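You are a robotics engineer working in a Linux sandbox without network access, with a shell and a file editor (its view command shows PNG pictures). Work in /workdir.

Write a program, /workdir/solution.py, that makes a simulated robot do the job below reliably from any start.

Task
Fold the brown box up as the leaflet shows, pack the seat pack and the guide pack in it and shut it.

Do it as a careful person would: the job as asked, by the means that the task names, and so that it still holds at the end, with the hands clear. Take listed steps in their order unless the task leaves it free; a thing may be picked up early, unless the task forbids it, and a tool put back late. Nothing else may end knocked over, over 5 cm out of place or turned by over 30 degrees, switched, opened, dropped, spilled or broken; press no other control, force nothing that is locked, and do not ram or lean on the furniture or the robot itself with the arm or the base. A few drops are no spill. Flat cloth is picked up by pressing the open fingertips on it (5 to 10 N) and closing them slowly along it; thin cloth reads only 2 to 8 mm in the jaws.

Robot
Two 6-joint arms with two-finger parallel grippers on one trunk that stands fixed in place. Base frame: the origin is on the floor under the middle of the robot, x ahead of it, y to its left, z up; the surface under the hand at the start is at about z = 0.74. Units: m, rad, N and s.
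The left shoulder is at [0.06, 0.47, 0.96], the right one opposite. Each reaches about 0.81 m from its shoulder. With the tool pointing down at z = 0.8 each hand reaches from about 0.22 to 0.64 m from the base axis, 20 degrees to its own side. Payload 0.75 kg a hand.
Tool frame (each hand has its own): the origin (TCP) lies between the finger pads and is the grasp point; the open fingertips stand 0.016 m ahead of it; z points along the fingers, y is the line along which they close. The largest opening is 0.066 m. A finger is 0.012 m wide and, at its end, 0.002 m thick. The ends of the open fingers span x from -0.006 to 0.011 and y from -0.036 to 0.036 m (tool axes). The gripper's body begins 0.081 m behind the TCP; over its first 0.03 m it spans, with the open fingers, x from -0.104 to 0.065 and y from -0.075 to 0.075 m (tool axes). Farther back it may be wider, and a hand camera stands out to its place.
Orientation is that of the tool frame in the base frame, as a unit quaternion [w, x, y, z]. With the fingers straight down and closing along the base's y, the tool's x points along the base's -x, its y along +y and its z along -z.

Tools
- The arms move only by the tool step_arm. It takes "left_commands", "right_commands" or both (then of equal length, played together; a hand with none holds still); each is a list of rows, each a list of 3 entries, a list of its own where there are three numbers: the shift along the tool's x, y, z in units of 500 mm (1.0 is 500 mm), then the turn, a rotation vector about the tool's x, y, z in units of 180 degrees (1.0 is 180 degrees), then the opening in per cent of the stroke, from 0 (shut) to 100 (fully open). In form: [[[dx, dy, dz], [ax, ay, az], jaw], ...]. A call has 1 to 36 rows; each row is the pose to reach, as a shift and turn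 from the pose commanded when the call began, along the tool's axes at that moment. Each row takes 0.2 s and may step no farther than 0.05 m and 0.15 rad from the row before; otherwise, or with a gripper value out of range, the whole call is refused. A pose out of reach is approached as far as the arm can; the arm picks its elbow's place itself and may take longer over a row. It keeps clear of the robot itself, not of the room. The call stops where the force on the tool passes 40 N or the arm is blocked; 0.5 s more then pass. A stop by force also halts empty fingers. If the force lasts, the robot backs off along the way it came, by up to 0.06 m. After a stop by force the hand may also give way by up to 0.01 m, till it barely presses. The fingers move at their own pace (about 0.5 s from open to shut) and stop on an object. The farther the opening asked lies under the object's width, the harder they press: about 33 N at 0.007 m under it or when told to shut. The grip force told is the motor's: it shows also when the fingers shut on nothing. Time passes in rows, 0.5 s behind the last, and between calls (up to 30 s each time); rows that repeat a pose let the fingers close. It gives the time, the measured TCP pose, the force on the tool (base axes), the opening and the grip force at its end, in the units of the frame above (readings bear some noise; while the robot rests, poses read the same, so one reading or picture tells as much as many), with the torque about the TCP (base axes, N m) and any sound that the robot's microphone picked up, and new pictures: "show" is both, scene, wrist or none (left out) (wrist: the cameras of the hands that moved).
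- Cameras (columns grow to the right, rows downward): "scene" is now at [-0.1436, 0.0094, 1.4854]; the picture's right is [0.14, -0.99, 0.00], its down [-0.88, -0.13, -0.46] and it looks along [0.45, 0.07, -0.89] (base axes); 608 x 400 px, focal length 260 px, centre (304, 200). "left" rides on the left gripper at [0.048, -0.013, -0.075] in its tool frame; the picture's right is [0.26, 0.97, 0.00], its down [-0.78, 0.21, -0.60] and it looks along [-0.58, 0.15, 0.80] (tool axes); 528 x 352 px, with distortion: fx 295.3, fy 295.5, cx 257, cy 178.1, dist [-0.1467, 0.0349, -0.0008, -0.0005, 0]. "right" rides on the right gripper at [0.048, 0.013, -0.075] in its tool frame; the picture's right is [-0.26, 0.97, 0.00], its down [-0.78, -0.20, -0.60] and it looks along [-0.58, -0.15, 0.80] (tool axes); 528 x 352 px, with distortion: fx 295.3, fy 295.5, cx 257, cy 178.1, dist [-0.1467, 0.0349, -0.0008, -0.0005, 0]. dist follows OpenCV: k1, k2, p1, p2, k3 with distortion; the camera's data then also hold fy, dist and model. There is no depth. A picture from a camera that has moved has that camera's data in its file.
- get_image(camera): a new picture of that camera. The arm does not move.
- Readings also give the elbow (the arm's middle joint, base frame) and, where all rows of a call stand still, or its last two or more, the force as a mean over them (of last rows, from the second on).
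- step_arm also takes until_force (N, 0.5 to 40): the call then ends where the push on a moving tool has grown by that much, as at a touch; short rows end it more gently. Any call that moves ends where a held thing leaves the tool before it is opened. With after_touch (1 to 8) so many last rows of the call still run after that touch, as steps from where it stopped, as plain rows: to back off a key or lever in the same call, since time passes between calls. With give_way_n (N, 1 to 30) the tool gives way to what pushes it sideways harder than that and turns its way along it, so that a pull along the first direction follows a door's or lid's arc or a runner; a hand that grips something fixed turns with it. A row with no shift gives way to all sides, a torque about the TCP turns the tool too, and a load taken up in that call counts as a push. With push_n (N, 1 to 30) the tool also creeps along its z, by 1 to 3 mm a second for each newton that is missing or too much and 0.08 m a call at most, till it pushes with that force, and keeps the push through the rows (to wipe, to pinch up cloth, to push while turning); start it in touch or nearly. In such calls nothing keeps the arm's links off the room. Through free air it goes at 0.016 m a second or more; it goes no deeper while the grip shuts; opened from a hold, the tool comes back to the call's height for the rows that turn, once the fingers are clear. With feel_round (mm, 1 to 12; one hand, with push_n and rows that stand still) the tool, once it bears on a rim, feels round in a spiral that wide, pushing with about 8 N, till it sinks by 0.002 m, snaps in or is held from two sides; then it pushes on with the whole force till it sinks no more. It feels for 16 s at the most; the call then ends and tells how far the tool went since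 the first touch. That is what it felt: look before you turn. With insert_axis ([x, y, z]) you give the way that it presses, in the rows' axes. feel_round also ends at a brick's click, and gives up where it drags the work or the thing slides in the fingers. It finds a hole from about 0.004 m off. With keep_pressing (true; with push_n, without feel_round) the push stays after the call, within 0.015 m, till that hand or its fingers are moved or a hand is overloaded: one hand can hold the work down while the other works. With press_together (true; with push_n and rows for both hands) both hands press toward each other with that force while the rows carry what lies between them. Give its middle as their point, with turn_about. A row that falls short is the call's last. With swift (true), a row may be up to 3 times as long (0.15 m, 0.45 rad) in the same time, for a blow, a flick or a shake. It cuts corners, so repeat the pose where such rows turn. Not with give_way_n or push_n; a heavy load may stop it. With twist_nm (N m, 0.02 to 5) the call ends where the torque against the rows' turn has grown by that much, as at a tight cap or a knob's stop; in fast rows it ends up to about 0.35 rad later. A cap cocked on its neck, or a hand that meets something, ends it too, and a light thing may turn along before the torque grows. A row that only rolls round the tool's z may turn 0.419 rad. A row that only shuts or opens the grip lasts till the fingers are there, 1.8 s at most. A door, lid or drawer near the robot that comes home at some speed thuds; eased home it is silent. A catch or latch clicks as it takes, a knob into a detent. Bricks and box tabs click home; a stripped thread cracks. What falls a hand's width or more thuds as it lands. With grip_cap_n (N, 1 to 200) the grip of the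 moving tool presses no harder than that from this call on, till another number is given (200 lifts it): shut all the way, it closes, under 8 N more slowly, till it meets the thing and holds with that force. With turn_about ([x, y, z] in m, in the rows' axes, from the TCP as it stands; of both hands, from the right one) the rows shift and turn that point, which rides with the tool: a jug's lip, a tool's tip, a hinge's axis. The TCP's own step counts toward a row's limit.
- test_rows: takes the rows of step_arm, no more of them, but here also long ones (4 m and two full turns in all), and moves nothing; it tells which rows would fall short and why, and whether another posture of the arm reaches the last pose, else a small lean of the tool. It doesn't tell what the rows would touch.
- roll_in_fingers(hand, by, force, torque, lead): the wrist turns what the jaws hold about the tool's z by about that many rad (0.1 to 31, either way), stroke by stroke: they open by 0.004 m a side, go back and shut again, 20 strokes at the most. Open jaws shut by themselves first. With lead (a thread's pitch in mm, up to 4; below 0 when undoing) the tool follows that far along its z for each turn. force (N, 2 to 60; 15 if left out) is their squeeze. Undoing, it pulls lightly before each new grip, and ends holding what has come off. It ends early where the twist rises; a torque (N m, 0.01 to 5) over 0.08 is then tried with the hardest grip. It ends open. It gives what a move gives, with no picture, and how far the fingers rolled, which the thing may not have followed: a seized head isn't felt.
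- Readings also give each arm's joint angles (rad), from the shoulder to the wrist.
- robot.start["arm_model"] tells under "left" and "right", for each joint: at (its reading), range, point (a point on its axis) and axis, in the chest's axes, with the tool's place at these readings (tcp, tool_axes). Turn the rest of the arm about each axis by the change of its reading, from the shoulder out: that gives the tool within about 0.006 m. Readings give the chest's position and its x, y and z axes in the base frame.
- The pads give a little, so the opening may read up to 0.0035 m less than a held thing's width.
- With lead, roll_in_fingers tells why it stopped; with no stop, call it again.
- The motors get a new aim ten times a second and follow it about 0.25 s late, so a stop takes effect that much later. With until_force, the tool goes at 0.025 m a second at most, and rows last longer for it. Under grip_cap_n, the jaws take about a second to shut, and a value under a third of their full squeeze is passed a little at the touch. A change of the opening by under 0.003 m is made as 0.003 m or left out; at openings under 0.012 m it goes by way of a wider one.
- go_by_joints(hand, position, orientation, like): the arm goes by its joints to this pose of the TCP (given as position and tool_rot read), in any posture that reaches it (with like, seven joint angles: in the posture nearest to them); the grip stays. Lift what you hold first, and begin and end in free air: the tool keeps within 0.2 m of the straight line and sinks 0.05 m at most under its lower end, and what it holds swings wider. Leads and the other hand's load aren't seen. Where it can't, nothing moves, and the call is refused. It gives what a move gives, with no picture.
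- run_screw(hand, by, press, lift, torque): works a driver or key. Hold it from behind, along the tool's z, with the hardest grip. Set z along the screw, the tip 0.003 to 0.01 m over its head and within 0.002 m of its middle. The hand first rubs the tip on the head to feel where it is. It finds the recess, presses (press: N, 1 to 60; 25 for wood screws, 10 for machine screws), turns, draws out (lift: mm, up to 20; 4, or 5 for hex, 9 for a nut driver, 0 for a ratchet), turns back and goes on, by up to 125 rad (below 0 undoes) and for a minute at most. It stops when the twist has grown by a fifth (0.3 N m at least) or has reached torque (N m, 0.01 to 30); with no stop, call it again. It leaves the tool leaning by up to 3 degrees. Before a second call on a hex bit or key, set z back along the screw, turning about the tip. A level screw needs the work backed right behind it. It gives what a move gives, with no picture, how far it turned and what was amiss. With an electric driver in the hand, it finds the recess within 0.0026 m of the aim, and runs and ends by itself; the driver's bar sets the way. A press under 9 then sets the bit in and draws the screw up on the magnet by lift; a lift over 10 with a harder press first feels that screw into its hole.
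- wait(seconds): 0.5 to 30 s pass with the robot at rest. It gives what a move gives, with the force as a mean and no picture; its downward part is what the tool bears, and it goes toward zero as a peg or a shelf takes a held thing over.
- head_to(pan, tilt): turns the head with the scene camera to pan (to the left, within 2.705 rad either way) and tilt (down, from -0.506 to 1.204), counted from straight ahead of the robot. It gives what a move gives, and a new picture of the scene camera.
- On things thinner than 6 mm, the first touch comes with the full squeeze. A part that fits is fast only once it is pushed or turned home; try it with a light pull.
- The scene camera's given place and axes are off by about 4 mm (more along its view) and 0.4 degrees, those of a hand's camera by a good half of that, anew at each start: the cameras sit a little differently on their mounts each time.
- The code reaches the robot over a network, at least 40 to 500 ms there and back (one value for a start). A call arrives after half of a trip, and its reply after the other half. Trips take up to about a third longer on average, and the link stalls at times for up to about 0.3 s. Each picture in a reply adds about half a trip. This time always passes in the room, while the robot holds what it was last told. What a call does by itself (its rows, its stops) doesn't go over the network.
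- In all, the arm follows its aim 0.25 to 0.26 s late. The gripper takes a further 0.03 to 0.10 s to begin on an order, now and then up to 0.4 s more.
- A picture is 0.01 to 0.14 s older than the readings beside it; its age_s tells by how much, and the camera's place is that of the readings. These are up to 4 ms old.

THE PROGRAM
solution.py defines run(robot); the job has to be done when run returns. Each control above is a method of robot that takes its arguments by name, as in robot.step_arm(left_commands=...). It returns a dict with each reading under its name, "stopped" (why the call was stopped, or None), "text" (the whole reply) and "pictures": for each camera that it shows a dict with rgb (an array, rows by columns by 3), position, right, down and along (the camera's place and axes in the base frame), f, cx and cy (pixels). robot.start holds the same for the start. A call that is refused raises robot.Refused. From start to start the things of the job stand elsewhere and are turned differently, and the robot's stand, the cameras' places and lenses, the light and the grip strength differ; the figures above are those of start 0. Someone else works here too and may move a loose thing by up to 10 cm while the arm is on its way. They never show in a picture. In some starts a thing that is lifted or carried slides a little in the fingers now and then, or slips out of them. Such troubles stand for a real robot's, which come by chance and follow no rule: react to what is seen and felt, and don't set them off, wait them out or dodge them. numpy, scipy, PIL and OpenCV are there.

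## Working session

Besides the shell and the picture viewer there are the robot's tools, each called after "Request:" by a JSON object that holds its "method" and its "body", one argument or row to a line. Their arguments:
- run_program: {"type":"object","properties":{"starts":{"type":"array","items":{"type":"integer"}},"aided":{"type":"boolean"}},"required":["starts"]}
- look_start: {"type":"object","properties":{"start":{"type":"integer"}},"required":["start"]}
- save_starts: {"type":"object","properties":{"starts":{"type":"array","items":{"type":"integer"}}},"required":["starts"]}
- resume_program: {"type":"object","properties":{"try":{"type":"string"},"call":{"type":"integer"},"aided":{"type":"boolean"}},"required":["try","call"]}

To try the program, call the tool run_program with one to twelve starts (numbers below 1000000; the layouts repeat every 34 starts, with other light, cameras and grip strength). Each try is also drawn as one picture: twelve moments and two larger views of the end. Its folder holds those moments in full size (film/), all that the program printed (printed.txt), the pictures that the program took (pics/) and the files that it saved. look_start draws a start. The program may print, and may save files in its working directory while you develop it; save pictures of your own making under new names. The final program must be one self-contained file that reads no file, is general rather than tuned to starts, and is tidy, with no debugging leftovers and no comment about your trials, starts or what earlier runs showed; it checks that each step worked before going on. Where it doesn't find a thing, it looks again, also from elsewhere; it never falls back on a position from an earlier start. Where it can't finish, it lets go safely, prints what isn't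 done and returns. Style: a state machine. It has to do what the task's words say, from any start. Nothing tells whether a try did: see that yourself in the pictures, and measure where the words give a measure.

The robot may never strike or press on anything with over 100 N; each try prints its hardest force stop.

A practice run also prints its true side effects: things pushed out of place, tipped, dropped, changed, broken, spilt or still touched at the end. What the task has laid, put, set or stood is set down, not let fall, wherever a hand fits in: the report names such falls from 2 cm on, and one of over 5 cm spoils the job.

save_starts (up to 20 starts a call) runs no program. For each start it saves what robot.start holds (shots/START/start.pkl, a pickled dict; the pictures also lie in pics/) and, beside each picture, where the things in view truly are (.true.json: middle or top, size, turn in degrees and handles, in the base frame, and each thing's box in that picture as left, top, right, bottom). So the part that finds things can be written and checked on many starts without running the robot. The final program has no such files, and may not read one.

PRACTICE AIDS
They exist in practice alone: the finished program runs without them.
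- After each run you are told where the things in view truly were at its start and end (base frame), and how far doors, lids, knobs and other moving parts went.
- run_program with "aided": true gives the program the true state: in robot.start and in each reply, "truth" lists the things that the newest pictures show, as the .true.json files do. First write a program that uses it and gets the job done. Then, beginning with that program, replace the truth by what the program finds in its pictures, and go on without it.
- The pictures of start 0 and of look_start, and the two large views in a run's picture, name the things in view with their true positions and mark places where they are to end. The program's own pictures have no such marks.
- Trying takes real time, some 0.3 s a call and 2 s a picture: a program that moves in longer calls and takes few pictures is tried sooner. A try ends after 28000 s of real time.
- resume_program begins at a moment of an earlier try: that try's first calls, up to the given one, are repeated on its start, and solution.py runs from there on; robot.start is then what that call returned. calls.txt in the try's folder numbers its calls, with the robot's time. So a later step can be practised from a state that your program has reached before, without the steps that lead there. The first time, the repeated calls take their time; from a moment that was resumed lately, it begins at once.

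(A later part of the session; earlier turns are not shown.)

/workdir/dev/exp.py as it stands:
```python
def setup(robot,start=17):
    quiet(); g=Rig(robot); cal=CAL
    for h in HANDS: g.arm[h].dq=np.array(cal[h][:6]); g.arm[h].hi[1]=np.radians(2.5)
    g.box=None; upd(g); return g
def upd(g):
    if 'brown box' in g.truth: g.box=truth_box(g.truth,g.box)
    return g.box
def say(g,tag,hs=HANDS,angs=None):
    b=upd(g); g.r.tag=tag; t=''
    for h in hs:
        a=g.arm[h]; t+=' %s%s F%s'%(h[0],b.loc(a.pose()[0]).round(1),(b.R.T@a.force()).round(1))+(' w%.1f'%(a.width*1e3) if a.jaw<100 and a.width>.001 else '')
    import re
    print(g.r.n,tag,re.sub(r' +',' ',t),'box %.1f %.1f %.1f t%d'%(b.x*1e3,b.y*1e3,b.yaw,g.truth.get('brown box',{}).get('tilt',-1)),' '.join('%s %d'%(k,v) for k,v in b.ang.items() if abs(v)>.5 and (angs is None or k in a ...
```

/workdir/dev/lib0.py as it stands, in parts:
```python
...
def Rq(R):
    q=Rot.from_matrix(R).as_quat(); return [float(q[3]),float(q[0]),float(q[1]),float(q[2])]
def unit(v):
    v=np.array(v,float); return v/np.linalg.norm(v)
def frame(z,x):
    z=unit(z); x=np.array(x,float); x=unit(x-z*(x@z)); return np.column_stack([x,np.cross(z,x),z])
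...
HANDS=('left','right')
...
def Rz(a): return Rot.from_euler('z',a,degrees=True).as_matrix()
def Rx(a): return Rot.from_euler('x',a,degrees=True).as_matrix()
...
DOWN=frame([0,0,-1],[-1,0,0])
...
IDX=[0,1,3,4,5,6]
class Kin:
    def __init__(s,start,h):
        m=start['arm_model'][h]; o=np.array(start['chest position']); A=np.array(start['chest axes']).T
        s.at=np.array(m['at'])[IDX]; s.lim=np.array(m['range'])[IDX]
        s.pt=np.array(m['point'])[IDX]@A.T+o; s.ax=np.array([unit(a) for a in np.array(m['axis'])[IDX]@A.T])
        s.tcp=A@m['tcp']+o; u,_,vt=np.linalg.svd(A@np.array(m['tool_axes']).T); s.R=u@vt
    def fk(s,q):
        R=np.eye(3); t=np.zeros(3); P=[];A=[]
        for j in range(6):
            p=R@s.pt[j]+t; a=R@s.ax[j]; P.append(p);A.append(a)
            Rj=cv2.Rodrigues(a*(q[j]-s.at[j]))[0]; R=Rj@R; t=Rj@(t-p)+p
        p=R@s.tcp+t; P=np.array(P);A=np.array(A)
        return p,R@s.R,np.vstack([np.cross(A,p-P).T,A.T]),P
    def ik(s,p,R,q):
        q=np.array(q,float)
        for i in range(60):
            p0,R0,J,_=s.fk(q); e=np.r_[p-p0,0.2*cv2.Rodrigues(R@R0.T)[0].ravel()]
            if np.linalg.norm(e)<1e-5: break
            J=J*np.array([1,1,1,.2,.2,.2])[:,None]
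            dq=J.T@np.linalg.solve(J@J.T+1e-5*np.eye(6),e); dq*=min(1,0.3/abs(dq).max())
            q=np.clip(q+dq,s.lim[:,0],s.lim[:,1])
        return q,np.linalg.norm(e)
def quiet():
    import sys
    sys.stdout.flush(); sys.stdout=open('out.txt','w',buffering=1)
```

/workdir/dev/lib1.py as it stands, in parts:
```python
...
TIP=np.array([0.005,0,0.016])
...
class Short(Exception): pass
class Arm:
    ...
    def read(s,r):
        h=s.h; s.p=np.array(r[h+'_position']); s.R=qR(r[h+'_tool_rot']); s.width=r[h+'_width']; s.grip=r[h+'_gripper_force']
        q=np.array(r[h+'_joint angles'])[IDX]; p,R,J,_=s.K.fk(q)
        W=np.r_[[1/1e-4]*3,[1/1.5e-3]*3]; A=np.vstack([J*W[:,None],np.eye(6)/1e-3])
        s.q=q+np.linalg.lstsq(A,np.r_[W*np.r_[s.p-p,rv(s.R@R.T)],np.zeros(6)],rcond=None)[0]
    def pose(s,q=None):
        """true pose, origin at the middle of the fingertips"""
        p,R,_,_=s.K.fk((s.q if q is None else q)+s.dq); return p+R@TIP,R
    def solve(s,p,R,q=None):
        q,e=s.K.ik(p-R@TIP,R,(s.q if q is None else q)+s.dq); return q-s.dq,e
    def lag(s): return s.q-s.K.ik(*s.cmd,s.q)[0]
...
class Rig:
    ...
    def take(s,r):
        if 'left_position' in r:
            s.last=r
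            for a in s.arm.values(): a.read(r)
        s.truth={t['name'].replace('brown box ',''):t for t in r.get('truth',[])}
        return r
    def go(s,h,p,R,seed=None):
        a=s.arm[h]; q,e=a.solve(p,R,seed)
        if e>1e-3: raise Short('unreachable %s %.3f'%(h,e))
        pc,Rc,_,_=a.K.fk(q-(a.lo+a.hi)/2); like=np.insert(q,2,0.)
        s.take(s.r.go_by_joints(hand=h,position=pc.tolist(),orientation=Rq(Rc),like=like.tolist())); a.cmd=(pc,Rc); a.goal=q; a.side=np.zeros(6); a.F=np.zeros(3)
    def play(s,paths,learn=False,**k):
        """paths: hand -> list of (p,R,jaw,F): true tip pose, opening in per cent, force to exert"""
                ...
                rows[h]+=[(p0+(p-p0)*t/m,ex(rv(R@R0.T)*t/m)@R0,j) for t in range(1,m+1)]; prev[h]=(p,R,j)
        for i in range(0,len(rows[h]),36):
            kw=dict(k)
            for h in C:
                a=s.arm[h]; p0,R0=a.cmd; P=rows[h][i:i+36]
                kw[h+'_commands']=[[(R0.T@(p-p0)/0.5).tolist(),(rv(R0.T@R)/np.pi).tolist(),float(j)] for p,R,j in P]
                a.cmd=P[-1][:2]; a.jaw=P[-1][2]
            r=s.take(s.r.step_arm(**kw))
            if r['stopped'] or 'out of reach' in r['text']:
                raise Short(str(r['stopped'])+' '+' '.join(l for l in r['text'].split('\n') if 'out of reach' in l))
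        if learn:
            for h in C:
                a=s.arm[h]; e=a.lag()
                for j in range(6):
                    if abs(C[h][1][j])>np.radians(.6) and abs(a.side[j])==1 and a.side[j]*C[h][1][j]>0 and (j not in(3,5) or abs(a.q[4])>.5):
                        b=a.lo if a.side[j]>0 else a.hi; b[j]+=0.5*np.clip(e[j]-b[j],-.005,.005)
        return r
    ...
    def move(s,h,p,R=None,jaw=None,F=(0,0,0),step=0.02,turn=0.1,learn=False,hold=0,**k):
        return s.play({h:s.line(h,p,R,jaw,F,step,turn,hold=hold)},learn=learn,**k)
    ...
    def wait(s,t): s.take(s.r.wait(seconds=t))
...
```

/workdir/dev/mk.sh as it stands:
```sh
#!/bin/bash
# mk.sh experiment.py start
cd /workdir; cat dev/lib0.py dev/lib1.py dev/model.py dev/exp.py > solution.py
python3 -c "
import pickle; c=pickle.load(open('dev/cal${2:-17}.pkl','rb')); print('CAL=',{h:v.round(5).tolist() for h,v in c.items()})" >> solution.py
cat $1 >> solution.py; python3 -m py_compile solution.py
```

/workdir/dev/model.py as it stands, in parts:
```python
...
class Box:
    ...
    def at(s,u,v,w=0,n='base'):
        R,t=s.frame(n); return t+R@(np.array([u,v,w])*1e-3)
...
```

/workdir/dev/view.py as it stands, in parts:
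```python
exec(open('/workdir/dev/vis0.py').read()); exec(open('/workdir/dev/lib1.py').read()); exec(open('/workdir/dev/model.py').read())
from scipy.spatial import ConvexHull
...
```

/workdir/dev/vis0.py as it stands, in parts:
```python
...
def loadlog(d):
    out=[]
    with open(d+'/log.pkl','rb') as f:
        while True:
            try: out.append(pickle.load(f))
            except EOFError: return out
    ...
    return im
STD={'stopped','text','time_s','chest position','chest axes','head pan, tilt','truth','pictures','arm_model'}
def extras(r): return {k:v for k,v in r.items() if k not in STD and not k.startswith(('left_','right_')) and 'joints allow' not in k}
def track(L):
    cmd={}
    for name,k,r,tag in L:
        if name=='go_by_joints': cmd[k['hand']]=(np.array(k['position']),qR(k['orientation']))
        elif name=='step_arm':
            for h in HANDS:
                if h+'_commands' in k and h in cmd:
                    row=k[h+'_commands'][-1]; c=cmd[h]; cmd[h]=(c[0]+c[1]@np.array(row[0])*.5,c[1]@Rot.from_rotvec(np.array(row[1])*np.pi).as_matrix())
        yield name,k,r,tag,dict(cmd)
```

```bash
cd /workdir; cat $(ls -dt runs/*/ | head -1)out.txt
```

```text
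0 start  l[-80.8 349.5 287. ] F[-0. 0.2 -6.6] r[-103.4 -33.6 312.1] F[-0.5 -0.6 -4.7] box 388.0 15.0 -4.9 t0 
1 r above  r[-95.6 -31.3 71. ] F[0.2 0.5 1.5] box 388.0 15.0 -4.9 t0 
2 r near  r[-96.8 -31. 11.2] F[ 0.9 3. -8.2] box 388.0 15.0 -4.9 t0 
3 r down  r[-97.2 -30.7 1.6] F[ 2. 4.4 -7.5] box 388.0 15.0 -4.9 t0 
4 r down2  r[-96.9 -30.8 1.5] F[ 2.9 4. -13.2] box 388.0 15.0 -4.9 t0 
5 lift 0 th -3 j 59.1 grip 3.8  r[-94.6 -30.6 1.3] F[ 4.1 4.3 -13.7] w59.4 box 384.0 15.6 -4.7 t0 
6 lift 5 th 1 j 57.0 grip 2.0  r[-93.4 -30.6 3. ] F[ 1.4 2. -10.2] w57.0 box 383.2 16.0 -4.9 t0 side- 4
7 lift 10 th 5 j 54.8 grip 7.8  r[-93.3 -30.8 5.2] F[ 0.3 -0.5 -6.6] w56.6 box 383.4 16.2 -5.0 t0 side- 9
8 lift 20 th 13 j 52.3 grip 9.7  r[-92.5 -30.4 9.1] F[-0.2 -1.9 -2. ] w55.0 box 383.4 16.2 -5.0 t0 side- 20
9 lift 30 th 22 j 49.6 grip 7.0  r[-92.5 -29.8 12.8] F[ 0.8 -1.2 -1. ] w51.4 box 383.6 16.2 -5.0 t0 side- 30
10 lift 40 th 31 j 47.9 grip 3.8  r[-90.8 -29.3 16.5] F[ 1.4 -1. -1.7] w49.0 box 383.6 16.2 -5.0 t0 side- 41
11 lift 50 th 41 j 46.2 grip 4.0  r[-88.8 -28.4 19.5] F[ 1.6 -0.9 -3.4] w46.2 box 383.8 16.2 -4.9 t0 side- 51
```

```bash
cd /workdir; python3 - <<'EOF'
s=open('dev/lib1.py').read()
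s=s.replace("""            if r['stopped'] or 'out of reach' in r['text']:
""","""            if r['stopped'] or 'out of reach' in r['text']:
                for h in C: a=s.arm[h]; a.cmd=(a.p,a.R); a.goal=a.q; a.F=np.zeros(3); a.side=np.zeros(6)
""")
open('dev/lib1.py','w').write(s)
EOF
cat > dev/x/e3.py <<'EOF'
def run(robot):
    g=setup(robot); b=g.box; L,Rr=g.arm['left'],g.arm['right']
    Z=np.array([0,0,1.]); v=-45
    p,R=Rr.pose(); Rr.jaw=70
    g.go('right',p+Z*.05+b.R@[-.01,0,0],R); say(g,'up')
    RR=b.R@Rx(8)@Rz(-90)@DOWN; RL=b.R@Rx(-25)@Rz(90)@DOWN
    g.move('right',b.at(-100,v,60),RR,jaw=100,show='scene'); say(g,'up')
    g.go('left',b.at(10,50,80),RL,seed=np.array([.7,.8,1.4,.6,.8,-2.5])); say(g,'l above')
    g.move('left',b.at(10,50,15),RL,learn=True)
    g.move('left',b.at(10,50,3.5),RL,step=.005)
    g.move('left',b.at(10,50,3.5),RL,F=(0,0,-18),hold=1); say(g,'l press')
    def tip(a,gap=0):
        ar=np.radians(a); b=upd(g)
        if a<=90: s=43*np.cos(ar)+1.5*np.sin(ar); z=43*np.sin(ar)-8
        else: s=36*np.cos(ar)+1.5*np.sin(ar); z=36*np.sin(ar)-1.5*np.cos(ar)
        return b.at(-81.5-s-gap+33,v,z)
    for top in (70,90,110,130,150):
        a0=upd(g).ang['side-']
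        g.move('right',tip(a0,8),RR,step=.005); say(g,'at')
        if a0<50: g.move('right',tip(a0),RR,F=b.R@[4,0,0],step=.003); say(g,'in')
        P=[(tip(a),RR,100,b.R@np.array([np.cos(np.radians(a)),0,-np.sin(np.radians(a))])*(4 if a<60 else 0)) for a in np.linspace(a0,top,int((top-a0)/4)+2)]
        g.play({'right':P+P[-1:]*2},show='both'); say(g,'push %d'%top)
        P=[(tip(a,2),RR,100,np.zeros(3)) for a in np.linspace(top,max(top-65,35),12)]
        g.play({'right':P}); say(g,'back')
        g.move('right',P[-1][0]-b.R@[.012,0,0],RR); say(g,'off')
        g.wait(10); say(g,'wait')
EOF
dev/mk.sh dev/x/e3.py 17 && echo ok
```

```text
ok
```

Request:
{"method": "resume_program", "body": {
  "try": "008_start17",
  "call": 11,
  "aided": true
}}

```text
start 17: the program crashed; ended at 19 s after 2 calls; force stops 0; side effects: none; picture: runs/009_start17/film.png
truly, at the start (base frame, m): brown box middle [0.388, 0.015, 0.741], turned 175.0 degrees; seat pack middle [0.349, 0.347, 0.752], turned 72.0 degrees; brown box inside top [0.388, 0.013, 0.743], turned 175.0 degrees; guide pack middle [0.453, 0.274, 0.75], turned -45.0 degrees; brown box right side middle [0.285, 0.024, 0.741], turned to 0.0 degrees (shut 90.0, open 0.0); brown box right back ear middle [0.277, -0.068, 0.741], turned to 0.0 degrees (shut 90.0, open 0.0); brown box back wall middle [0.38, -0.078, 0.741], turned to -0.0 degrees (shut 90.0, open 0.0); brown box right front ear middle [0.293, 0.119, 0.741], turned to -0.0 degrees (shut 90.0, open 0.0); brown box right lid wing middle [0.279, -0.16, 0.741], turned to 0.0 degrees (shut 90.0, open 0.0); brown box front wall middle [0.396, 0.108, 0.741], turned to -0.0 degrees (shut 90.0, open 0.0); brown box lid middle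 [0.372, -0.166, 0.741], turned to 0.0 degrees (shut 90.0, open 0.0); brown box inner wall middle [0.4, 0.157, 0.741], turned to 0.0 degrees (shut 90.0, open 0.0); brown box wall top middle [0.398, 0.133, 0.741], turned to -0.0 degrees (shut 90.0, open 0.0); brown box left side middle [0.491, 0.006, 0.741], turned to 0.0 degrees (shut 90.0, open 0.0); brown box left back ear middle [0.482, -0.086, 0.741], turned to 0.0 degrees (shut 90.0, open 0.0); brown box left front ear middle [0.498, 0.101, 0.741], turned to -0.0 degrees (shut 90.0, open 0.0)
truly, at the end (base frame, m): brown box middle [0.388, 0.007, 0.741], turned 176.0 degrees; seat pack middle [0.349, 0.347, 0.752], turned 72.0 degrees; guide pack middle [0.453, 0.274, 0.75], turned -45.0 degrees; brown box right side middle [0.287, 0.014, 0.75], turned to 22.8 degrees (shut 90.0, open 0.0); brown box right back ear middle [0.281, -0.079, 0.75], turned to 0.1 degrees (shut 90.0, open 0.0); brown box back wall middle [0.382, -0.086, 0.741], turned to 0.0 degrees (shut 90.0, open 0.0); brown box right front ear middle [0.294, 0.109, 0.75], turned to -0.0 degrees (shut 90.0, open 0.0); brown box right lid wing middle [0.283, -0.17, 0.742], turned to 0.0 degrees (shut 90.0, open 0.0); brown box lid middle [0.376, -0.174, 0.742], turned to 0.0 degrees (shut 90.0, open 0.0); brown box front wall middle [0.394, 0.1, 0.742], turned to 0.3 degrees (shut 90.0, open 0.0); brown box wall top middle [0.396, 0.125, 0.742], turned to -0.0 degrees (shut 90.0, open 0.0); brown box left side middle [0.491, 0.0, 0.742], turned to 0.0 degrees (shut 90.0, open 0.0); brown box inner wall middle [0.398, 0.149, 0.742], turned to -0.0 degrees (shut 90.0, open 0.0); brown box lid flap middle [0.37, -0.257, 0.742], turned to -0.0 degrees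 (shut 90.0, open 0.0); brown box left front ear middle [0.497, 0.095, 0.742], turned to 0.0 degrees (shut 90.0, open 0.0); leaflet middle [0.701, -0.083, 0.873], turned -109.0 degrees
truly, parts that move: brown box right side turns from 90 (shut) to 0 (open) degrees: 0 at the start, 0 to 51.4 on the way, 22.8 at the end; brown box right back ear turns from 90 (shut) to 0 (open) degrees: 0 at the start, 0 to 0.1 on the way, 0.1 at the end; brown box back wall turns from 90 (shut) to 0 (open) degrees: -0 at the start, -0 to 0.2 on the way, 0 at the end; brown box right front ear turns from 90 (shut) to 0 (open) degrees: -0 at the start, -0 to -0 on the way, -0 at the end; brown box right lid wing turns from 90 (shut) to 0 (open) degrees: 0 at the start, 0 to 0 on the way, 0 at the end; brown box front wall turns from 90 (shut) to 0 (open) degrees: -0 at the start, -0 to 0.3 on the way, 0.3 at the end; brown box lid turns from 90 (shut) to 0 (open) degrees: 0 at the start, -0.1 to 0 on the way, 0 at the end; brown box inner wall turns from 90 (shut) to 0 (open) degrees: 0 at the start, 0 to 0 on the way, -0 at the end
Traceback (most recent call last):
  File "solution.py", line 261, in run
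    g.go('left',b.at(10,50,80),RL,seed=np.array([.7,.8,1.4,.6,.8,-2.5])); say(g,'l above')
    ~~~~^^^^^^^^^^^^^^^^^^^^^^^^^^^^^^^^^^^^^^^^^^^^^^^^^^^^^^^^^^^^^^^^
  File "solution.py", line 130, in go
    if e>1e-3: raise Short('unreachable %s %.3f'%(h,e))
               ^^^^^^^^^^^^^^^^^^^^^^^^^^^^^^^^^^^^^^^^
<run_path>.Short: unreachable left 0.267
```

```bash
cd /workdir; cat $(ls -dt runs/*/ | head -1)out.txt
```

```text
1 up  l[-74.3 350. 286.8] F[-0.1 0.2 -6.6] r[-92.5 -30.7 26.3] F[-4.9 -6.1 5.5] w46.1 box 382.8 15.4 -4.7 t0 side- 22
2 up  l[-75.7 359.4 286.8] F[-0.1 0.2 -6.5] r[-99.7 -39.2 9.2] F[-11.1 -23.9 35.3] box 388.0 6.6 -3.9 t0 side- 22
```

```bash
cd /workdir/runs/009_start17; python3 - <<'EOF'
exec(open('/workdir/dev/vis0.py').read())
L=loadlog('.')
for n,k,r,t in L:
    print(n,{a:b for a,b in k.items() if 'commands' not in a},r['right_position'],r['right_joint angles'],r['stopped'],r['text'][:200].replace('\n','|'))
print(L[0][2].keys()); print(L[0][2].get('arm_model')['right'])
print(L[2][1]['right_commands'][-1])
EOF
```

```text
start {} [0.3021, -0.0174, 0.7696] [0.85, 1.059, 0.0, 0.976, 0.627, 1.497, 2.292] None time_s: 15.9|left_position: [0.3392, 0.3667, 1.0443]|left_tool_rot: [-0.003, 0.001, 1.0, 0.002]|left_contact_force: [1.3, -0.5, 0.6]|left_moment: [0.03, 0.01, -0.02]|left_width: 0.0659|left_gripper_fo
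go_by_joints {'hand': 'right', 'position': [0.29548814105014287, -0.012846134003285437, 0.8322242595287574], 'orientation': [-0.2976841910354197, 0.676683930089698, 0.6513130264169901, -0.17109740730206846], 'like': [0.8644252108062979, 0.9412267469129588, 0.0, 1.033553107073096, 0.629642486002323, 1.536862424025138, 2.338867123459367]} [0.2975, -0.0204, 0.7764] [0.853, 1.038, 0.0, 0.997, 0.623, 1.51, 2.313] stopped (right hand): the held thing left the tool; the commanded pose is now the measured one time_s: 17.1|left_position: [0.3392, 0.3667, 1.0443]|left_tool_rot: [-0.003, 0.001, 1.0, 0.002]|left_contact_force: [1.1, -1.3, 0.7]|left_moment: [0.01, 0.01, -0.01]|left_width: 0.0659|left_gripper_fo
step_arm {'show': 'scene'} [0.287, -0.0357, 0.7638] [1.07, 0.705, 0.0, 1.539, 0.065, 0.819, 2.613] None time_s: 19.2|left_position: [0.3392, 0.3668, 1.0443]|left_tool_rot: [-0.003, 0.001, 1.0, 0.002]|left_contact_force: [0.7, -0.9, 0.7]|left_moment: [0.02, 0.03, 0.02]|left_width: 0.0659|left_gripper_for
dict_keys(['stopped', 'text', 'time_s', 'left_position', 'left_tool_rot', 'left_contact_force', 'left_moment', 'left_width', 'left_gripper_force', 'left_joint angles', 'left_elbow', 'right_position', 'right_tool_rot', 'right_contact_force', 'right_moment', 'right_width', 'right_gripper_force', 'right_joint angles', 'right_elbow', "right joints allow a turn about the tool's z of", 'chest position', 'chest axes', 'head pan, tilt', 'truth', 'pictures', 'arm_model'])
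{'at': [1.1041, 0.68225, 0.0, 0.50492, 0.0007, 1.96873, 1.10218], 'range': [[-3.05433, 3.05433], [-1.81514, 1.22173], [0.0, 0.0], [0.03491, 3.10669], [-3.05433, 3.05433], [-1.8326, 2.19911], [-3.05433, 3.05433]], 'point': [[0.06, -0.47, -0.0481], [0.06, -0.47, 0.0], [0.06, -0.47, 0.0], [0.1659, -0.2598, 0.1953], [0.2494, -0.0942, 0.2701], [0.2911, -0.0113, 0.3075], [0.2904, -0.0127, 0.2028]], 'axis': [[0.0, 0.0, 1.0], [-0.893, 0.45, 0.0], [0.0, 0.0, 0.0], [-0.893, 0.45, 0.0], [0.4173, 0.8281, 0.3742], [-0.8931, 0.4498, 0.0007], [-0.0071, -0.0126, -0.9999]], 'slides': [False, False, False, False, False, False, False], 'tcp': [0.2898, -0.0139, 0.1078], 'tool_axes': [[-1.0, -0.0014, 0.0063], [-0.0014, 0.9999, -0.0126], [-0.0063, -0.0126, -0.9999]]}
[[-0.025075275097364926, -0.02361212243171005, 0.006200652403889578], [-0.2269891019331071, -0.010438303948463292, -0.026984537281407574], 100.0]
```

```bash
cd /workdir; python3 - <<'EOF'
s=open('dev/lib0.py').read()
a=s.index('class Kin:'); b=s.index('def quiet')
s=s[:a]+'''def wrap(a): return (a+np.pi)%(2*np.pi)-np.pi
class Kin:
    def __init__(s,start,h):
        m=start['arm_model'][h]; o=np.array(start['chest position']); A=np.array(start['chest axes']).T
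        s.at=np.array(m['at'])[IDX]; s.lim=np.array(m['range'])[IDX]
        s.pt=np.array(m['point'])[IDX]@A.T+o; s.ax=np.array([unit(a) for a in np.array(m['axis'])[IDX]@A.T])
        s.tcp=A@m['tcp']+o; u,_,vt=np.linalg.svd(A@np.array(m['tool_axes']).T); s.R=u@vt
        p,R,J,P=s.fk(np.zeros(6)); A=J[3:].T; up=A[0]*np.sign(A[0][2])
        s.B=frame(up,np.cross(A[1],up)); s.sg=np.sign([A[0]@up,1,A[2]@A[1],A[3]@up,A[4]@A[1],A[5]@up])
        s.o=P[1]; s.hand=R.T@(p-P[4]); s.R0=s.B.T@R; e=s.B.T@(P[2]-P[1])
        s.l1=np.linalg.norm(e); s.bend=np.arctan2(e[0],e[2]); s.l2=np.linalg.norm(P[4]-P[2])
    def fk(s,q):
        R=np.eye(3); t=np.zeros(3); P=[];A=[]
        for j in range(6):
            p=R@s.pt[j]+t; a=R@s.ax[j]; P.append(p);A.append(a)
            Rj=cv2.Rodrigues(a*(q[j]-s.at[j]))[0]; R=Rj@R; t=Rj@(t-p)+p
        p=R@s.tcp+t; P=np.array(P);A=np.array(A)
        return p,R@s.R,np.vstack([np.cross(A,p-P).T,A.T]),P
    def sols(s,p,R):
        w=s.B.T@(p-R@s.hand-s.o); r=np.hypot(w[0],w[1]); d=np.hypot(r,w[2]); miss=max(0,d-s.l1-s.l2); d-=miss
        a=np.arctan2(w[1],w[0]); t=np.arctan2(r,w[2])
        u=t-np.arccos(np.clip((s.l1**2+d*d-s.l2**2)/(2*s.l1*d),-1,1)); f=t+np.arccos(np.clip((s.l2**2+d*d-s.l1**2)/(2*s.l2*d),-1,1))
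        M=cv2.Rodrigues(np.array([0,-f,0]))[0]@cv2.Rodrigues(np.array([0,0,-a]))[0]@s.B.T@R@s.R0.T
        b=np.arccos(np.clip(M[2,2],-1,1)); x=np.arctan2(M[1,2],M[0,2]); y=np.arctan2(M[2,1],-M[2,0])
        return [wrap(np.array([a,u-s.bend,f-u+s.bend,x+k,b*(-1 if k else 1),y+k]))*s.sg for k in (0,np.pi)],miss
    def ik(s,p,R,q):
        S,miss=s.sols(p,R); q=min(S,key=lambda c:np.abs(wrap(c-q)).sum()) if q is not None else min(S,key=lambda c:abs(c[3])+9*(abs(c[5])>3))
        return q,miss+0.2*np.maximum(np.maximum(s.lim[:,0]-q,q-s.lim[:,1]),0).sum()
'''+s[b:]
open('dev/lib0.py','w').write(s)
s=open('dev/lib1.py').read()
s=s.replace("""q,e=s.K.ik(p-R@TIP,R,(s.q if q is None else q)+s.dq); return q-s.dq,e""","""q,e=s.K.ik(p-R@TIP,R,None if q is None else q+s.dq); return q-s.dq,e""")
s=s.replace("""        s.take(s.r.go_by_joints(hand=h,position=pc.tolist(),orientation=Rq(Rc),like=like.tolist())); a.cmd""","""        for i in range(3):
            r=s.take(s.r.go_by_joints(hand=h,position=pc.tolist(),orientation=Rq(Rc),like=like.tolist()))
            if not r['stopped']: break
            print('go stopped',r['stopped'])
            if 'left the tool' not in r['stopped']: a.cmd=(a.p,a.R); a.goal=a.q; a.F=np.zeros(3); raise Short(r['stopped'])
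        a.cmd""")
open('dev/lib1.py','w').write(s)
EOF
python3 - <<'EOF'
exec(open('/workdir/dev/vis0.py').read())
st=pickle.load(open('/workdir/shots/17/start.pkl','rb'))
for h in HANDS:
    K=Kin(st,h); print(K.sg,K.l1,K.l2,K.bend,K.hand.round(4))
    rs=np.random.RandomState(0); E=[]
    for i in range(200):
        q=rs.uniform([0,0,.5,-1.5,.2,-3],[1.5,1,1.8,1.5,2,3]); p,R,_,_=K.fk(q); q2,e=K.ik(p,R,q); p2,R2,_,_=K.fk(q2); E.append((abs(q2-q).max(),np.linalg.norm(p2-p),e))
    print(np.max(E,0),np.median(E,0))
EOF
```

```text
[-1.  1.  1. -1.  1. -1.] 0.3059004740108234 0.3000146568444713 0.19583988228654028 [0.0001 0.     0.1998]
[0.0020227  0.00013825 0.        ] [0.00041783 0.00008468 0.        ]
[1. 1. 1. 1. 1. 1.] 0.30584464825106245 0.30002690278472444 0.19592135874961508 [ 0.0001 -0.0001  0.1997]
[0.00261859 0.00029427 0.        ] [0.00060268 0.00018995 0.        ]
```

```bash
cd /workdir; sed -i 's/,seed=np.array(\[.7,.8,1.4,.6,.8,-2.5\])//' dev/x/e3.py; dev/mk.sh dev/x/e3.py 17 && echo ok
```

```text
ok
```

Request:
{"method": "resume_program", "body": {
  "try": "008_start17",
  "call": 11,
  "aided": true
}}

```text
start 17: the program ran to its end; ended at 133 s after 36 calls; force stops 0; side effects: set box is still touched; picture: runs/010_start17/film.png
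truly, at the start (base frame, m): brown box middle [0.388, 0.015, 0.741], turned 175.0 degrees; seat pack middle [0.349, 0.347, 0.752], turned 72.0 degrees; brown box inside top [0.388, 0.013, 0.743], turned 175.0 degrees; guide pack middle [0.453, 0.274, 0.75], turned -45.0 degrees; brown box right side middle [0.285, 0.024, 0.741], turned to 0.0 degrees (shut 90.0, open 0.0); brown box right back ear middle [0.277, -0.068, 0.741], turned to 0.0 degrees (shut 90.0, open 0.0); brown box back wall middle [0.38, -0.078, 0.741], turned to -0.0 degrees (shut 90.0, open 0.0); brown box right front ear middle [0.293, 0.119, 0.741], turned to -0.0 degrees (shut 90.0, open 0.0); brown box right lid wing middle [0.279, -0.16, 0.741], turned to 0.0 degrees (shut 90.0, open 0.0); brown box front wall middle [0.396, 0.108, 0.741], turned to -0.0 degrees (shut 90.0, open 0.0); brown box lid middle [0.372, -0.166, 0.741], turned to 0.0 degrees (shut 90.0, open 0.0); brown box inner wall middle [0.4, 0.157, 0.741], turned to 0.0 degrees (shut 90.0, open 0.0); brown box wall top middle [0.398, 0.133, 0.741], turned to -0.0 degrees (shut 90.0, open 0.0); brown box left side middle [0.491, 0.006, 0.741], turned to 0.0 degrees (shut 90.0, open 0.0); brown box left back ear middle [0.482, -0.086, 0.741], turned to 0.0 degrees (shut 90.0, open 0.0); brown box left front ear middle [0.498, 0.101, 0.741], turned to -0.0 degrees (shut 90.0, open 0.0)
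truly, at the end (base frame, m): brown box middle [0.383, 0.019, 0.741], turned 175.0 degrees; seat pack middle [0.349, 0.347, 0.752], turned 72.0 degrees; brown box inside top [0.383, 0.017, 0.743], turned 175.0 degrees; guide pack middle [0.453, 0.274, 0.75], turned -45.0 degrees; brown box front wall middle [0.39, 0.112, 0.742], turned to 0.1 degrees (shut 90.0, open 0.0); brown box right back ear middle [0.288, -0.067, 0.762], turned to -0.9 degrees (shut 90.0, open 0.0); brown box wall top middle [0.392, 0.136, 0.742], turned to -0.0 degrees (shut 90.0, open 0.0); brown box right side middle [0.296, 0.026, 0.762], turned to 74.0 degrees (shut 90.0, open 0.0); brown box inner wall middle [0.394, 0.161, 0.742], turned to -0.0 degrees (shut 90.0, open 0.0); brown box back wall middle [0.375, -0.074, 0.741], turned to -0.0 degrees (shut 90.0, open 0.0); brown box left front ear middle [0.493, 0.105, 0.742], turned to 0.1 degrees (shut 90.0, open 0.0); brown box right front ear middle [0.303, 0.121, 0.762], turned to -0.9 degrees (shut 90.0, open 0.0); brown box left side middle [0.486, 0.01, 0.742], turned to 0.0 degrees (shut 90.0, open 0.0); brown box right lid wing middle [0.275, -0.157, 0.742], turned to 0.0 degrees (shut 90.0, open 0.0); brown box lid middle [0.368, -0.162, 0.742], turned to -0.0 degrees (shut 90.0, open 0.0); brown box left lid wing middle [0.461, -0.172, 0.741], turned to 0.0 degrees (shut 90.0, open 0.0)
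truly, parts that move: brown box right side turns from 90 (shut) to 0 (open) degrees: 0 at the start, 0 to 139.1 on the way, 74 at the end; brown box right back ear turns from 90 (shut) to 0 (open) degrees: 0 at the start, -8.7 to 0.1 on the way, -0.9 at the end; brown box back wall turns from 90 (shut) to 0 (open) degrees: -0 at the start, -0.1 to 0.2 on the way, -0 at the end; brown box right front ear turns from 90 (shut) to 0 (open) degrees: -0 at the start, -8.7 to -0 on the way, -0.9 at the end; brown box right lid wing turns from 90 (shut) to 0 (open) degrees: 0 at the start, 0 to 0 on the way, 0 at the end; brown box front wall turns from 90 (shut) to 0 (open) degrees: -0 at the start, -0 to 0.1 on the way, 0.1 at the end; brown box lid turns from 90 (shut) to 0 (open) degrees: 0 at the start, -0.1 to 0.2 on the way, -0 at the end; brown box inner wall turns from 90 (shut) to 0 (open) degrees: 0 at the start, 0 to 0 on the way, -0 at the end
```

```bash
cd /workdir; cat $(ls -dt runs/*/ | head -1)out.txt
```

```text
go stopped stopped (right hand): the held thing left the tool; the commanded pose is now the measured one
2 up  l[-74.7 350.8 286.8] F[-0.1 0.1 -6.5] r[-97. -28. 57.] F[-0.7 -0.8 1.8] w45.9 box 383.0 14.6 -4.7 t0 side- 22
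3 up  l[-74.7 350.8 286.8] F[-0.1 0.1 -6.5] r[-99.3 -43.4 58.6] F[ 0.4 -0.1 -0.8] box 383.0 14.6 -4.7 t0 side- 22
4 l above  l[10.9 53.9 86.8] F[ 0.8 -1.9 -0.1] r[-99.4 -43.7 58.9] F[ 0.1 -0.1 0.7] box 383.0 14.6 -4.7 t0 side- 22
7 l press  l[11.7 50.6 2.1] F[ -0.8 2.6 -10.1] r[-99.6 -44.3 59.7] F[ 0. -0.3 1.1] box 382.8 15.4 -4.5 t0 side- 22
8 at  l[11.5 50.8 2.1] F[ -0.8 2.6 -10.4] r[-96.5 -46.6 6.6] F[ 0.2 1.1 -4.9] box 382.8 15.4 -4.5 t0 side- 22
9 in  l[11.5 50.7 2.1] F[ -0.8 2.5 -10.5] r[-86.3 -45.6 8.9] F[ 4.1 2. -3.7] box 382.8 15.6 -4.5 t0 side- 23
10 push 70  l[11.7 50.8 1.9] F[ -0.7 2.2 -10.8] r[-73.2 -45.4 27.7] F[ 2.4 -1.8 5.9] box 383.0 15.8 -4.1 t0 side- 54
11 back  l[11.3 50.8 1.9] F[ -0.6 2. -11.3] r[-87.3 -46.1 14.4] F[ 1.1 3.2 -9.1] box 383.2 16.0 -4.3 t0 side- 26
12 off  l[11.2 50.8 1.9] F[ -0.5 2. -11.2] r[-99.8 -46.1 14.6] F[-0.6 -0.3 3.4] box 383.2 16.0 -4.3 t0 side- 26
13 wait  l[11.4 51.1 1.9] F[ -0.4 1.6 -11.8] r[-100.1 -47.2 17. ] F[-0.4 -0.3 3.4] box 382.8 16.6 -4.5 t0 side- 26
14 at  l[11.4 51.1 1.9] F[ -0.4 1.6 -11.8] r[-94.9 -44.3 10. ] F[ 0.4 0.8 -0.9] box 382.8 16.6 -4.5 t0 side- 26
15 in  l[11.4 51.2 1.9] F[ -0.4 1.5 -11.8] r[-85.5 -45.4 12.2] F[ 3.4 0.4 -1.2] box 382.8 16.6 -4.5 t0 side- 26
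16 push 90  l[11.7 51.1 1.9] F[ -0.4 1.4 -12.1] r[-57. -43.2 34.2] F[ 2. -1. 1.5] box 382.8 16.8 -4.3 t0 side- 78
17 back  l[11.6 51.1 1.9] F[ -0. 0.9 -12.6] r[-86.9 -46.9 14. ] F[ 0.2 1.6 -6.6] box 382.8 17.0 -4.3 t0 side- 38
18 off  l[11.6 51.1 1.9] F[ -0. 0.9 -12.6] r[-99.5 -46.1 14.6] F[-0.5 0. 2.8] box 382.8 17.0 -4.3 t0 side- 38
19 wait  l[11.3 50.8 2.2] F[ 0.2 0.6 -13.2] r[-100. -46.8 16.9] F[-0.6 -0.7 3.5] box 382.8 17.4 -4.5 t0 side- 38
20 at  l[11.3 50.8 2.2] F[ 0.2 0.6 -13.2] r[-90.9 -45.6 17.2] F[ 0.2 0.2 -1.1] box 382.8 17.4 -4.5 t0 side- 38
21 in  l[11.3 50.9 2.2] F[ 0.1 0.8 -13.1] r[-78.3 -46.3 19.4] F[ 1.7 -2.4 1.5] box 382.8 17.4 -4.5 t0 side- 44
22 push 110  l[11.4 50.8 2.2] F[ 0.1 0.7 -13.1] r[-44.3 -45. 32.8] F[ 1.2 -2.1 3.5] box 382.8 17.6 -4.5 t0 side- 97
23 back  l[11.3 50.9 2.2] F[ 0.1 0.6 -12.7] r[-82.4 -46.2 22.4] F[ 0.1 1.8 -4.9] box 382.8 17.6 -4.5 t0 side- 49
24 off  l[11.3 50.9 2.2] F[ 0.1 0.6 -12.7] r[-95.6 -45.5 21.1] F[-0.6 -0.1 2.9] box 382.8 17.6 -4.5 t0 side- 49
25 wait  l[11.5 51.2 2.2] F[ 0.5 0.1 -13.2] r[-96. -45.6 22.6] F[-0.7 -0.8 3.7] box 382.6 17.6 -4.5 t0 side- 49
26 at  l[11.5 51.2 2.2] F[ 0.5 0.1 -13.2] r[-85.7 -45.5 23.5] F[-0.3 -1.9 1. ] box 382.6 17.6 -4.5 t0 side- 49
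27 in  l[11.5 51.2 2.2] F[ 0.5 0.1 -13.2] r[-70.7 -47.4 25.1] F[ 1.3 -0.9 -0.3] box 382.6 17.6 -4.5 t0 side- 57
28 push 130  l[11.5 51. 1.8] F[ 0.3 0.1 -13.2] r[-31. -44.4 28.1] F[ 2.1 0.6 -1.6] box 382.8 18.0 -4.5 t0 side- 122
29 back  l[11.4 50.8 1.8] F[ 0.4 0.1 -13.1] r[-70.2 -46.6 29.2] F[-0.6 -0.2 3.2] box 382.8 18.2 -4.5 t0 side- 62
30 off  l[11.4 50.8 1.8] F[ 0.4 0.1 -13.1] r[-83.4 -45.5 29.8] F[-0. 1.5 1. ] box 382.8 18.2 -4.5 t0 side- 62
31 wait  l[11.7 50.8 1.8] F[ 0.4 -0. -13.2] r[-84.6 -45.8 31.4] F[0.1 0.8 1.9] box 382.6 18.4 -4.5 t0 side- 62
32 at  l[11.7 50.8 1.8] F[ 0.4 -0. -13.2] r[-77.7 -45.7 30.7] F[ 0. -0.7 0.1] box 382.6 18.4 -4.5 t0 side- 62
33 push 150  l[11.6 51. 1.8] F[ 0.5 -0.2 -13.2] r[-23. -43.2 23.5] F[ 3.9 3.3 -4.4] box 382.8 18.4 -4.5 t0 side- 139 fear- -8 bear- -8
34 back  l[11.6 51. 1.8] F[ 0.5 -0.2 -13.2] r[-56.5 -46.5 32.7] F[0.3 1.1 1.4] box 382.8 18.4 -4.5 t0 side- 79 fear- 0 bear- 0
35 off  l[11.6 51. 1.8] F[ 0.5 -0.2 -13.2] r[-68.7 -45.2 33.8] F[-0.3 1.6 1.4] box 382.8 18.4 -4.5 t0 side- 74 fear- 0 bear- 0
36 wait  l[11.7 50.9 1.8] F[ 0.5 -0.3 -13.3] r[-70.5 -44.8 35.5] F[0.4 0.8 0.9] box 382.6 18.6 -4.5 t0 side- 74 fear- 0 bear- 0
```

```bash
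cd /workdir; cat > dev/x/e4.py <<'EOF'
def run(robot):
    g=setup(robot); b=g.box; L,Rr=g.arm['left'],g.arm['right']
    Z=np.array([0,0,1.]); v=-45; H=['right']
    RR=b.R@Rx(8)@Rz(-90)@DOWN; RL=b.R@Rx(-25)@Rz(90)@DOWN
    g.go('right',Rr.pose()[0]+Z*.002,RR)
    def tip(a,gap=0):
        ar=np.radians(a); b=upd(g)
        if a<=90: s=43*np.cos(ar)+1.5*np.sin(ar); z=43*np.sin(ar)-8
        else: s=36*np.cos(ar)+1.5*np.sin(ar); z=36*np.sin(ar)-1.5*np.cos(ar)
        return b.at(-81.5-s-gap+33,v,z)
    for top,t in ((145,0),(145,30),(145,0),(160,0),(175,0)):
        a0=upd(g).ang['side-']
        g.move('right',tip(a0,8),RR,step=.005)
        P=[(tip(a),RR,100,np.zeros(3)) for a in np.linspace(a0,top,int((top-a0)/4)+2)]
        g.play({'right':P+P[-1:]*2},show='both'); say(g,'push %d'%top,H)
        if t: g.wait(t); g.wait(t); say(g,'held',H)
        P=[(tip(a,2),RR,100,np.zeros(3)) for a in np.linspace(top,65,16)]
        g.play({'right':P})
        g.move('right',P[-1][0]-b.R@[.012,0,0],RR); say(g,'off',H)
        g.wait(10); say(g,'wait',H)
EOF
dev/mk.sh dev/x/e4.py 17 && echo ok; tail -3 runs/010_start17/calls.txt
```

```text
ok
45 121.5 s step_arm
46 122.3 s step_arm
47 132.8 s wait
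```

Request:
{"method": "resume_program", "body": {
  "try": "010_start17",
  "call": 47,
  "aided": true
}}

```text
start 17: the program ran to its end; ended at 302 s after 28 calls; force stops 0; side effects: set box is still touched; picture: runs/011_start17/film.png
truly, at the start (base frame, m): brown box middle [0.388, 0.015, 0.741], turned 175.0 degrees; seat pack middle [0.349, 0.347, 0.752], turned 72.0 degrees; brown box inside top [0.388, 0.013, 0.743], turned 175.0 degrees; guide pack middle [0.453, 0.274, 0.75], turned -45.0 degrees; brown box right side middle [0.285, 0.024, 0.741], turned to 0.0 degrees (shut 90.0, open 0.0); brown box right back ear middle [0.277, -0.068, 0.741], turned to 0.0 degrees (shut 90.0, open 0.0); brown box back wall middle [0.38, -0.078, 0.741], turned to -0.0 degrees (shut 90.0, open 0.0); brown box right front ear middle [0.293, 0.119, 0.741], turned to -0.0 degrees (shut 90.0, open 0.0); brown box right lid wing middle [0.279, -0.16, 0.741], turned to 0.0 degrees (shut 90.0, open 0.0); brown box front wall middle [0.396, 0.108, 0.741], turned to -0.0 degrees (shut 90.0, open 0.0); brown box lid middle [0.372, -0.166, 0.741], turned to 0.0 degrees (shut 90.0, open 0.0); brown box inner wall middle [0.4, 0.157, 0.741], turned to 0.0 degrees (shut 90.0, open 0.0); brown box wall top middle [0.398, 0.133, 0.741], turned to -0.0 degrees (shut 90.0, open 0.0); brown box left side middle [0.491, 0.006, 0.741], turned to 0.0 degrees (shut 90.0, open 0.0); brown box left back ear middle [0.482, -0.086, 0.741], turned to 0.0 degrees (shut 90.0, open 0.0); brown box left front ear middle [0.498, 0.101, 0.741], turned to -0.0 degrees (shut 90.0, open 0.0)
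truly, at the end (base frame, m): brown box middle [0.384, 0.021, 0.741], turned 176.0 degrees; seat pack middle [0.349, 0.347, 0.752], turned 72.0 degrees; brown box inside top [0.384, 0.019, 0.743], turned 176.0 degrees; guide pack middle [0.453, 0.274, 0.75], turned -45.0 degrees; brown box front wall middle [0.391, 0.114, 0.742], turned to 0.1 degrees (shut 90.0, open 0.0); brown box right back ear middle [0.282, -0.06, 0.763], turned to -35.4 degrees (shut 90.0, open 0.0); brown box right side middle [0.303, 0.027, 0.763], turned to 89.8 degrees (shut 90.0, open 0.0); brown box wall top middle [0.393, 0.139, 0.742], turned to -0.0 degrees (shut 90.0, open 0.0); brown box inner wall middle [0.395, 0.163, 0.742], turned to -0.0 degrees (shut 90.0, open 0.0); brown box left front ear middle [0.494, 0.108, 0.742], turned to 0.1 degrees (shut 90.0, open 0.0); brown box back wall middle [0.377, -0.072, 0.742], turned to 0.0 degrees (shut 90.0, open 0.0); brown box left side middle [0.487, 0.013, 0.742], turned to 0.1 degrees (shut 90.0, open 0.0); brown box right front ear middle [0.294, 0.118, 0.763], turned to -35.3 degrees (shut 90.0, open 0.0); brown box right lid wing middle [0.277, -0.156, 0.742], turned to 0.0 degrees (shut 90.0, open 0.0); brown box lid middle [0.371, -0.16, 0.742], turned to -0.0 degrees (shut 90.0, open 0.0); brown box left lid wing middle [0.463, -0.17, 0.742], turned to -0.0 degrees (shut 90.0, open 0.0)
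truly, parts that move: brown box right side turns from 90 (shut) to 0 (open) degrees: 0 at the start, 0 to 159.2 on the way, 89.8 at the end; brown box right back ear turns from 90 (shut) to 0 (open) degrees: 0 at the start, -71 to 0.1 on the way, -35.4 at the end; brown box back wall turns from 90 (shut) to 0 (open) degrees: -0 at the start, -0.1 to 0.2 on the way, 0 at the end; brown box right front ear turns from 90 (shut) to 0 (open) degrees: -0 at the start, -71 to -0 on the way, -35.3 at the end; brown box right lid wing turns from 90 (shut) to 0 (open) degrees: 0 at the start, 0 to 0 on the way, 0 at the end; brown box front wall turns from 90 (shut) to 0 (open) degrees: -0 at the start, -0 to 0.1 on the way, 0.1 at the end; brown box lid turns from 90 (shut) to 0 (open) degrees: 0 at the start, -0.1 to 0.2 on the way, -0 at the end; brown box inner wall turns from 90 (shut) to 0 (open) degrees: 0 at the start, 0 to 0 on the way, -0 at the end
```

```bash
cd /workdir; cat $(ls -dt runs/*/ | head -1)out.txt
```

```text
3 push 145  r[-24.3 -44. 24.2] F[ 3.7 3.5 -4.3] box 382.8 18.6 -4.5 t0 side- 136 fear- -4 bear- -4
5 off  r[-83.8 -46.6 29.3] F[-0.4 0.4 2.5] box 383.0 18.6 -4.7 t0 side- 76 fear- 0 bear- 0
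6 wait  r[-84.6 -46.2 31. ] F[-0.8 -1.3 4.6] box 382.6 18.6 -4.5 t0 side- 76 fear- 0 bear- 0
8 push 145  r[-24. -44. 24.2] F[ 3.3 3. -3.9] box 383.0 18.6 -4.7 t0 side- 137 fear- -5 bear- -5
10 held  r[-22.6 -43.5 22.9] F[ 2.4 1.8 -4.9] box 384.2 20.4 -4.5 t0 side- 140 fear- -13 bear- -13
12 off  r[-82.4 -45.1 30.2] F[ 0.1 1.4 -1.2] box 384.2 20.4 -4.5 t0 side- 83 fear- 0 bear- 0
13 wait  r[-83.9 -44.2 32.6] F[ 0.5 1.4 -0.7] box 384.2 20.4 -4.5 t0 side- 83 fear- 0 bear- 0
15 push 145  r[-23.8 -42.9 24. ] F[ 3.3 2.5 -4.1] box 384.2 20.4 -4.5 t0 side- 137 fear- -5 bear- -5
17 off  r[-82.3 -45.7 30.1] F[ 0. 2.2 -0.6] box 384.2 20.4 -4.5 t0 side- 83 fear- -1 bear- -1
18 wait  r[-83.9 -45.5 31.4] F[-0. 1. 1.3] box 384.2 20.4 -4.5 t0 side- 83 fear- -1 bear- -1
20 push 160  r[-20.5 -42.3 20.6] F[ 5.7 6.6 -7.5] box 384.2 20.4 -4.5 t0 side- 145 fear- -23 bear- -23
22 off  r[-81.8 -45.2 30.2] F[-0.3 0.7 0.9] box 384.2 20.4 -4.5 t0 side- 85 fear- -10 bear- -10
23 wait  r[-83. -45.4 31.9] F[-0.3 -0.1 1.9] box 384.2 20.4 -4.5 t0 side- 85 fear- -10 bear- -10
25 push 175  r[-17.1 -42. 14. ] F[ 5.9 6.8 -9.9] box 384.4 20.8 -4.3 t0 side- 159 fear- -71 bear- -71
27 off  r[-82.5 -45.4 29.9] F[ 0.3 2.5 -1.2] box 384.4 20.8 -4.3 t0 side- 89 fear- -35 bear- -35
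28 wait  r[-84.1 -45.1 31.6] F[ 0.5 1.8 -0.2] box 384.4 20.8 -4.3 t0 side- 89 fear- -35 bear- -35
```

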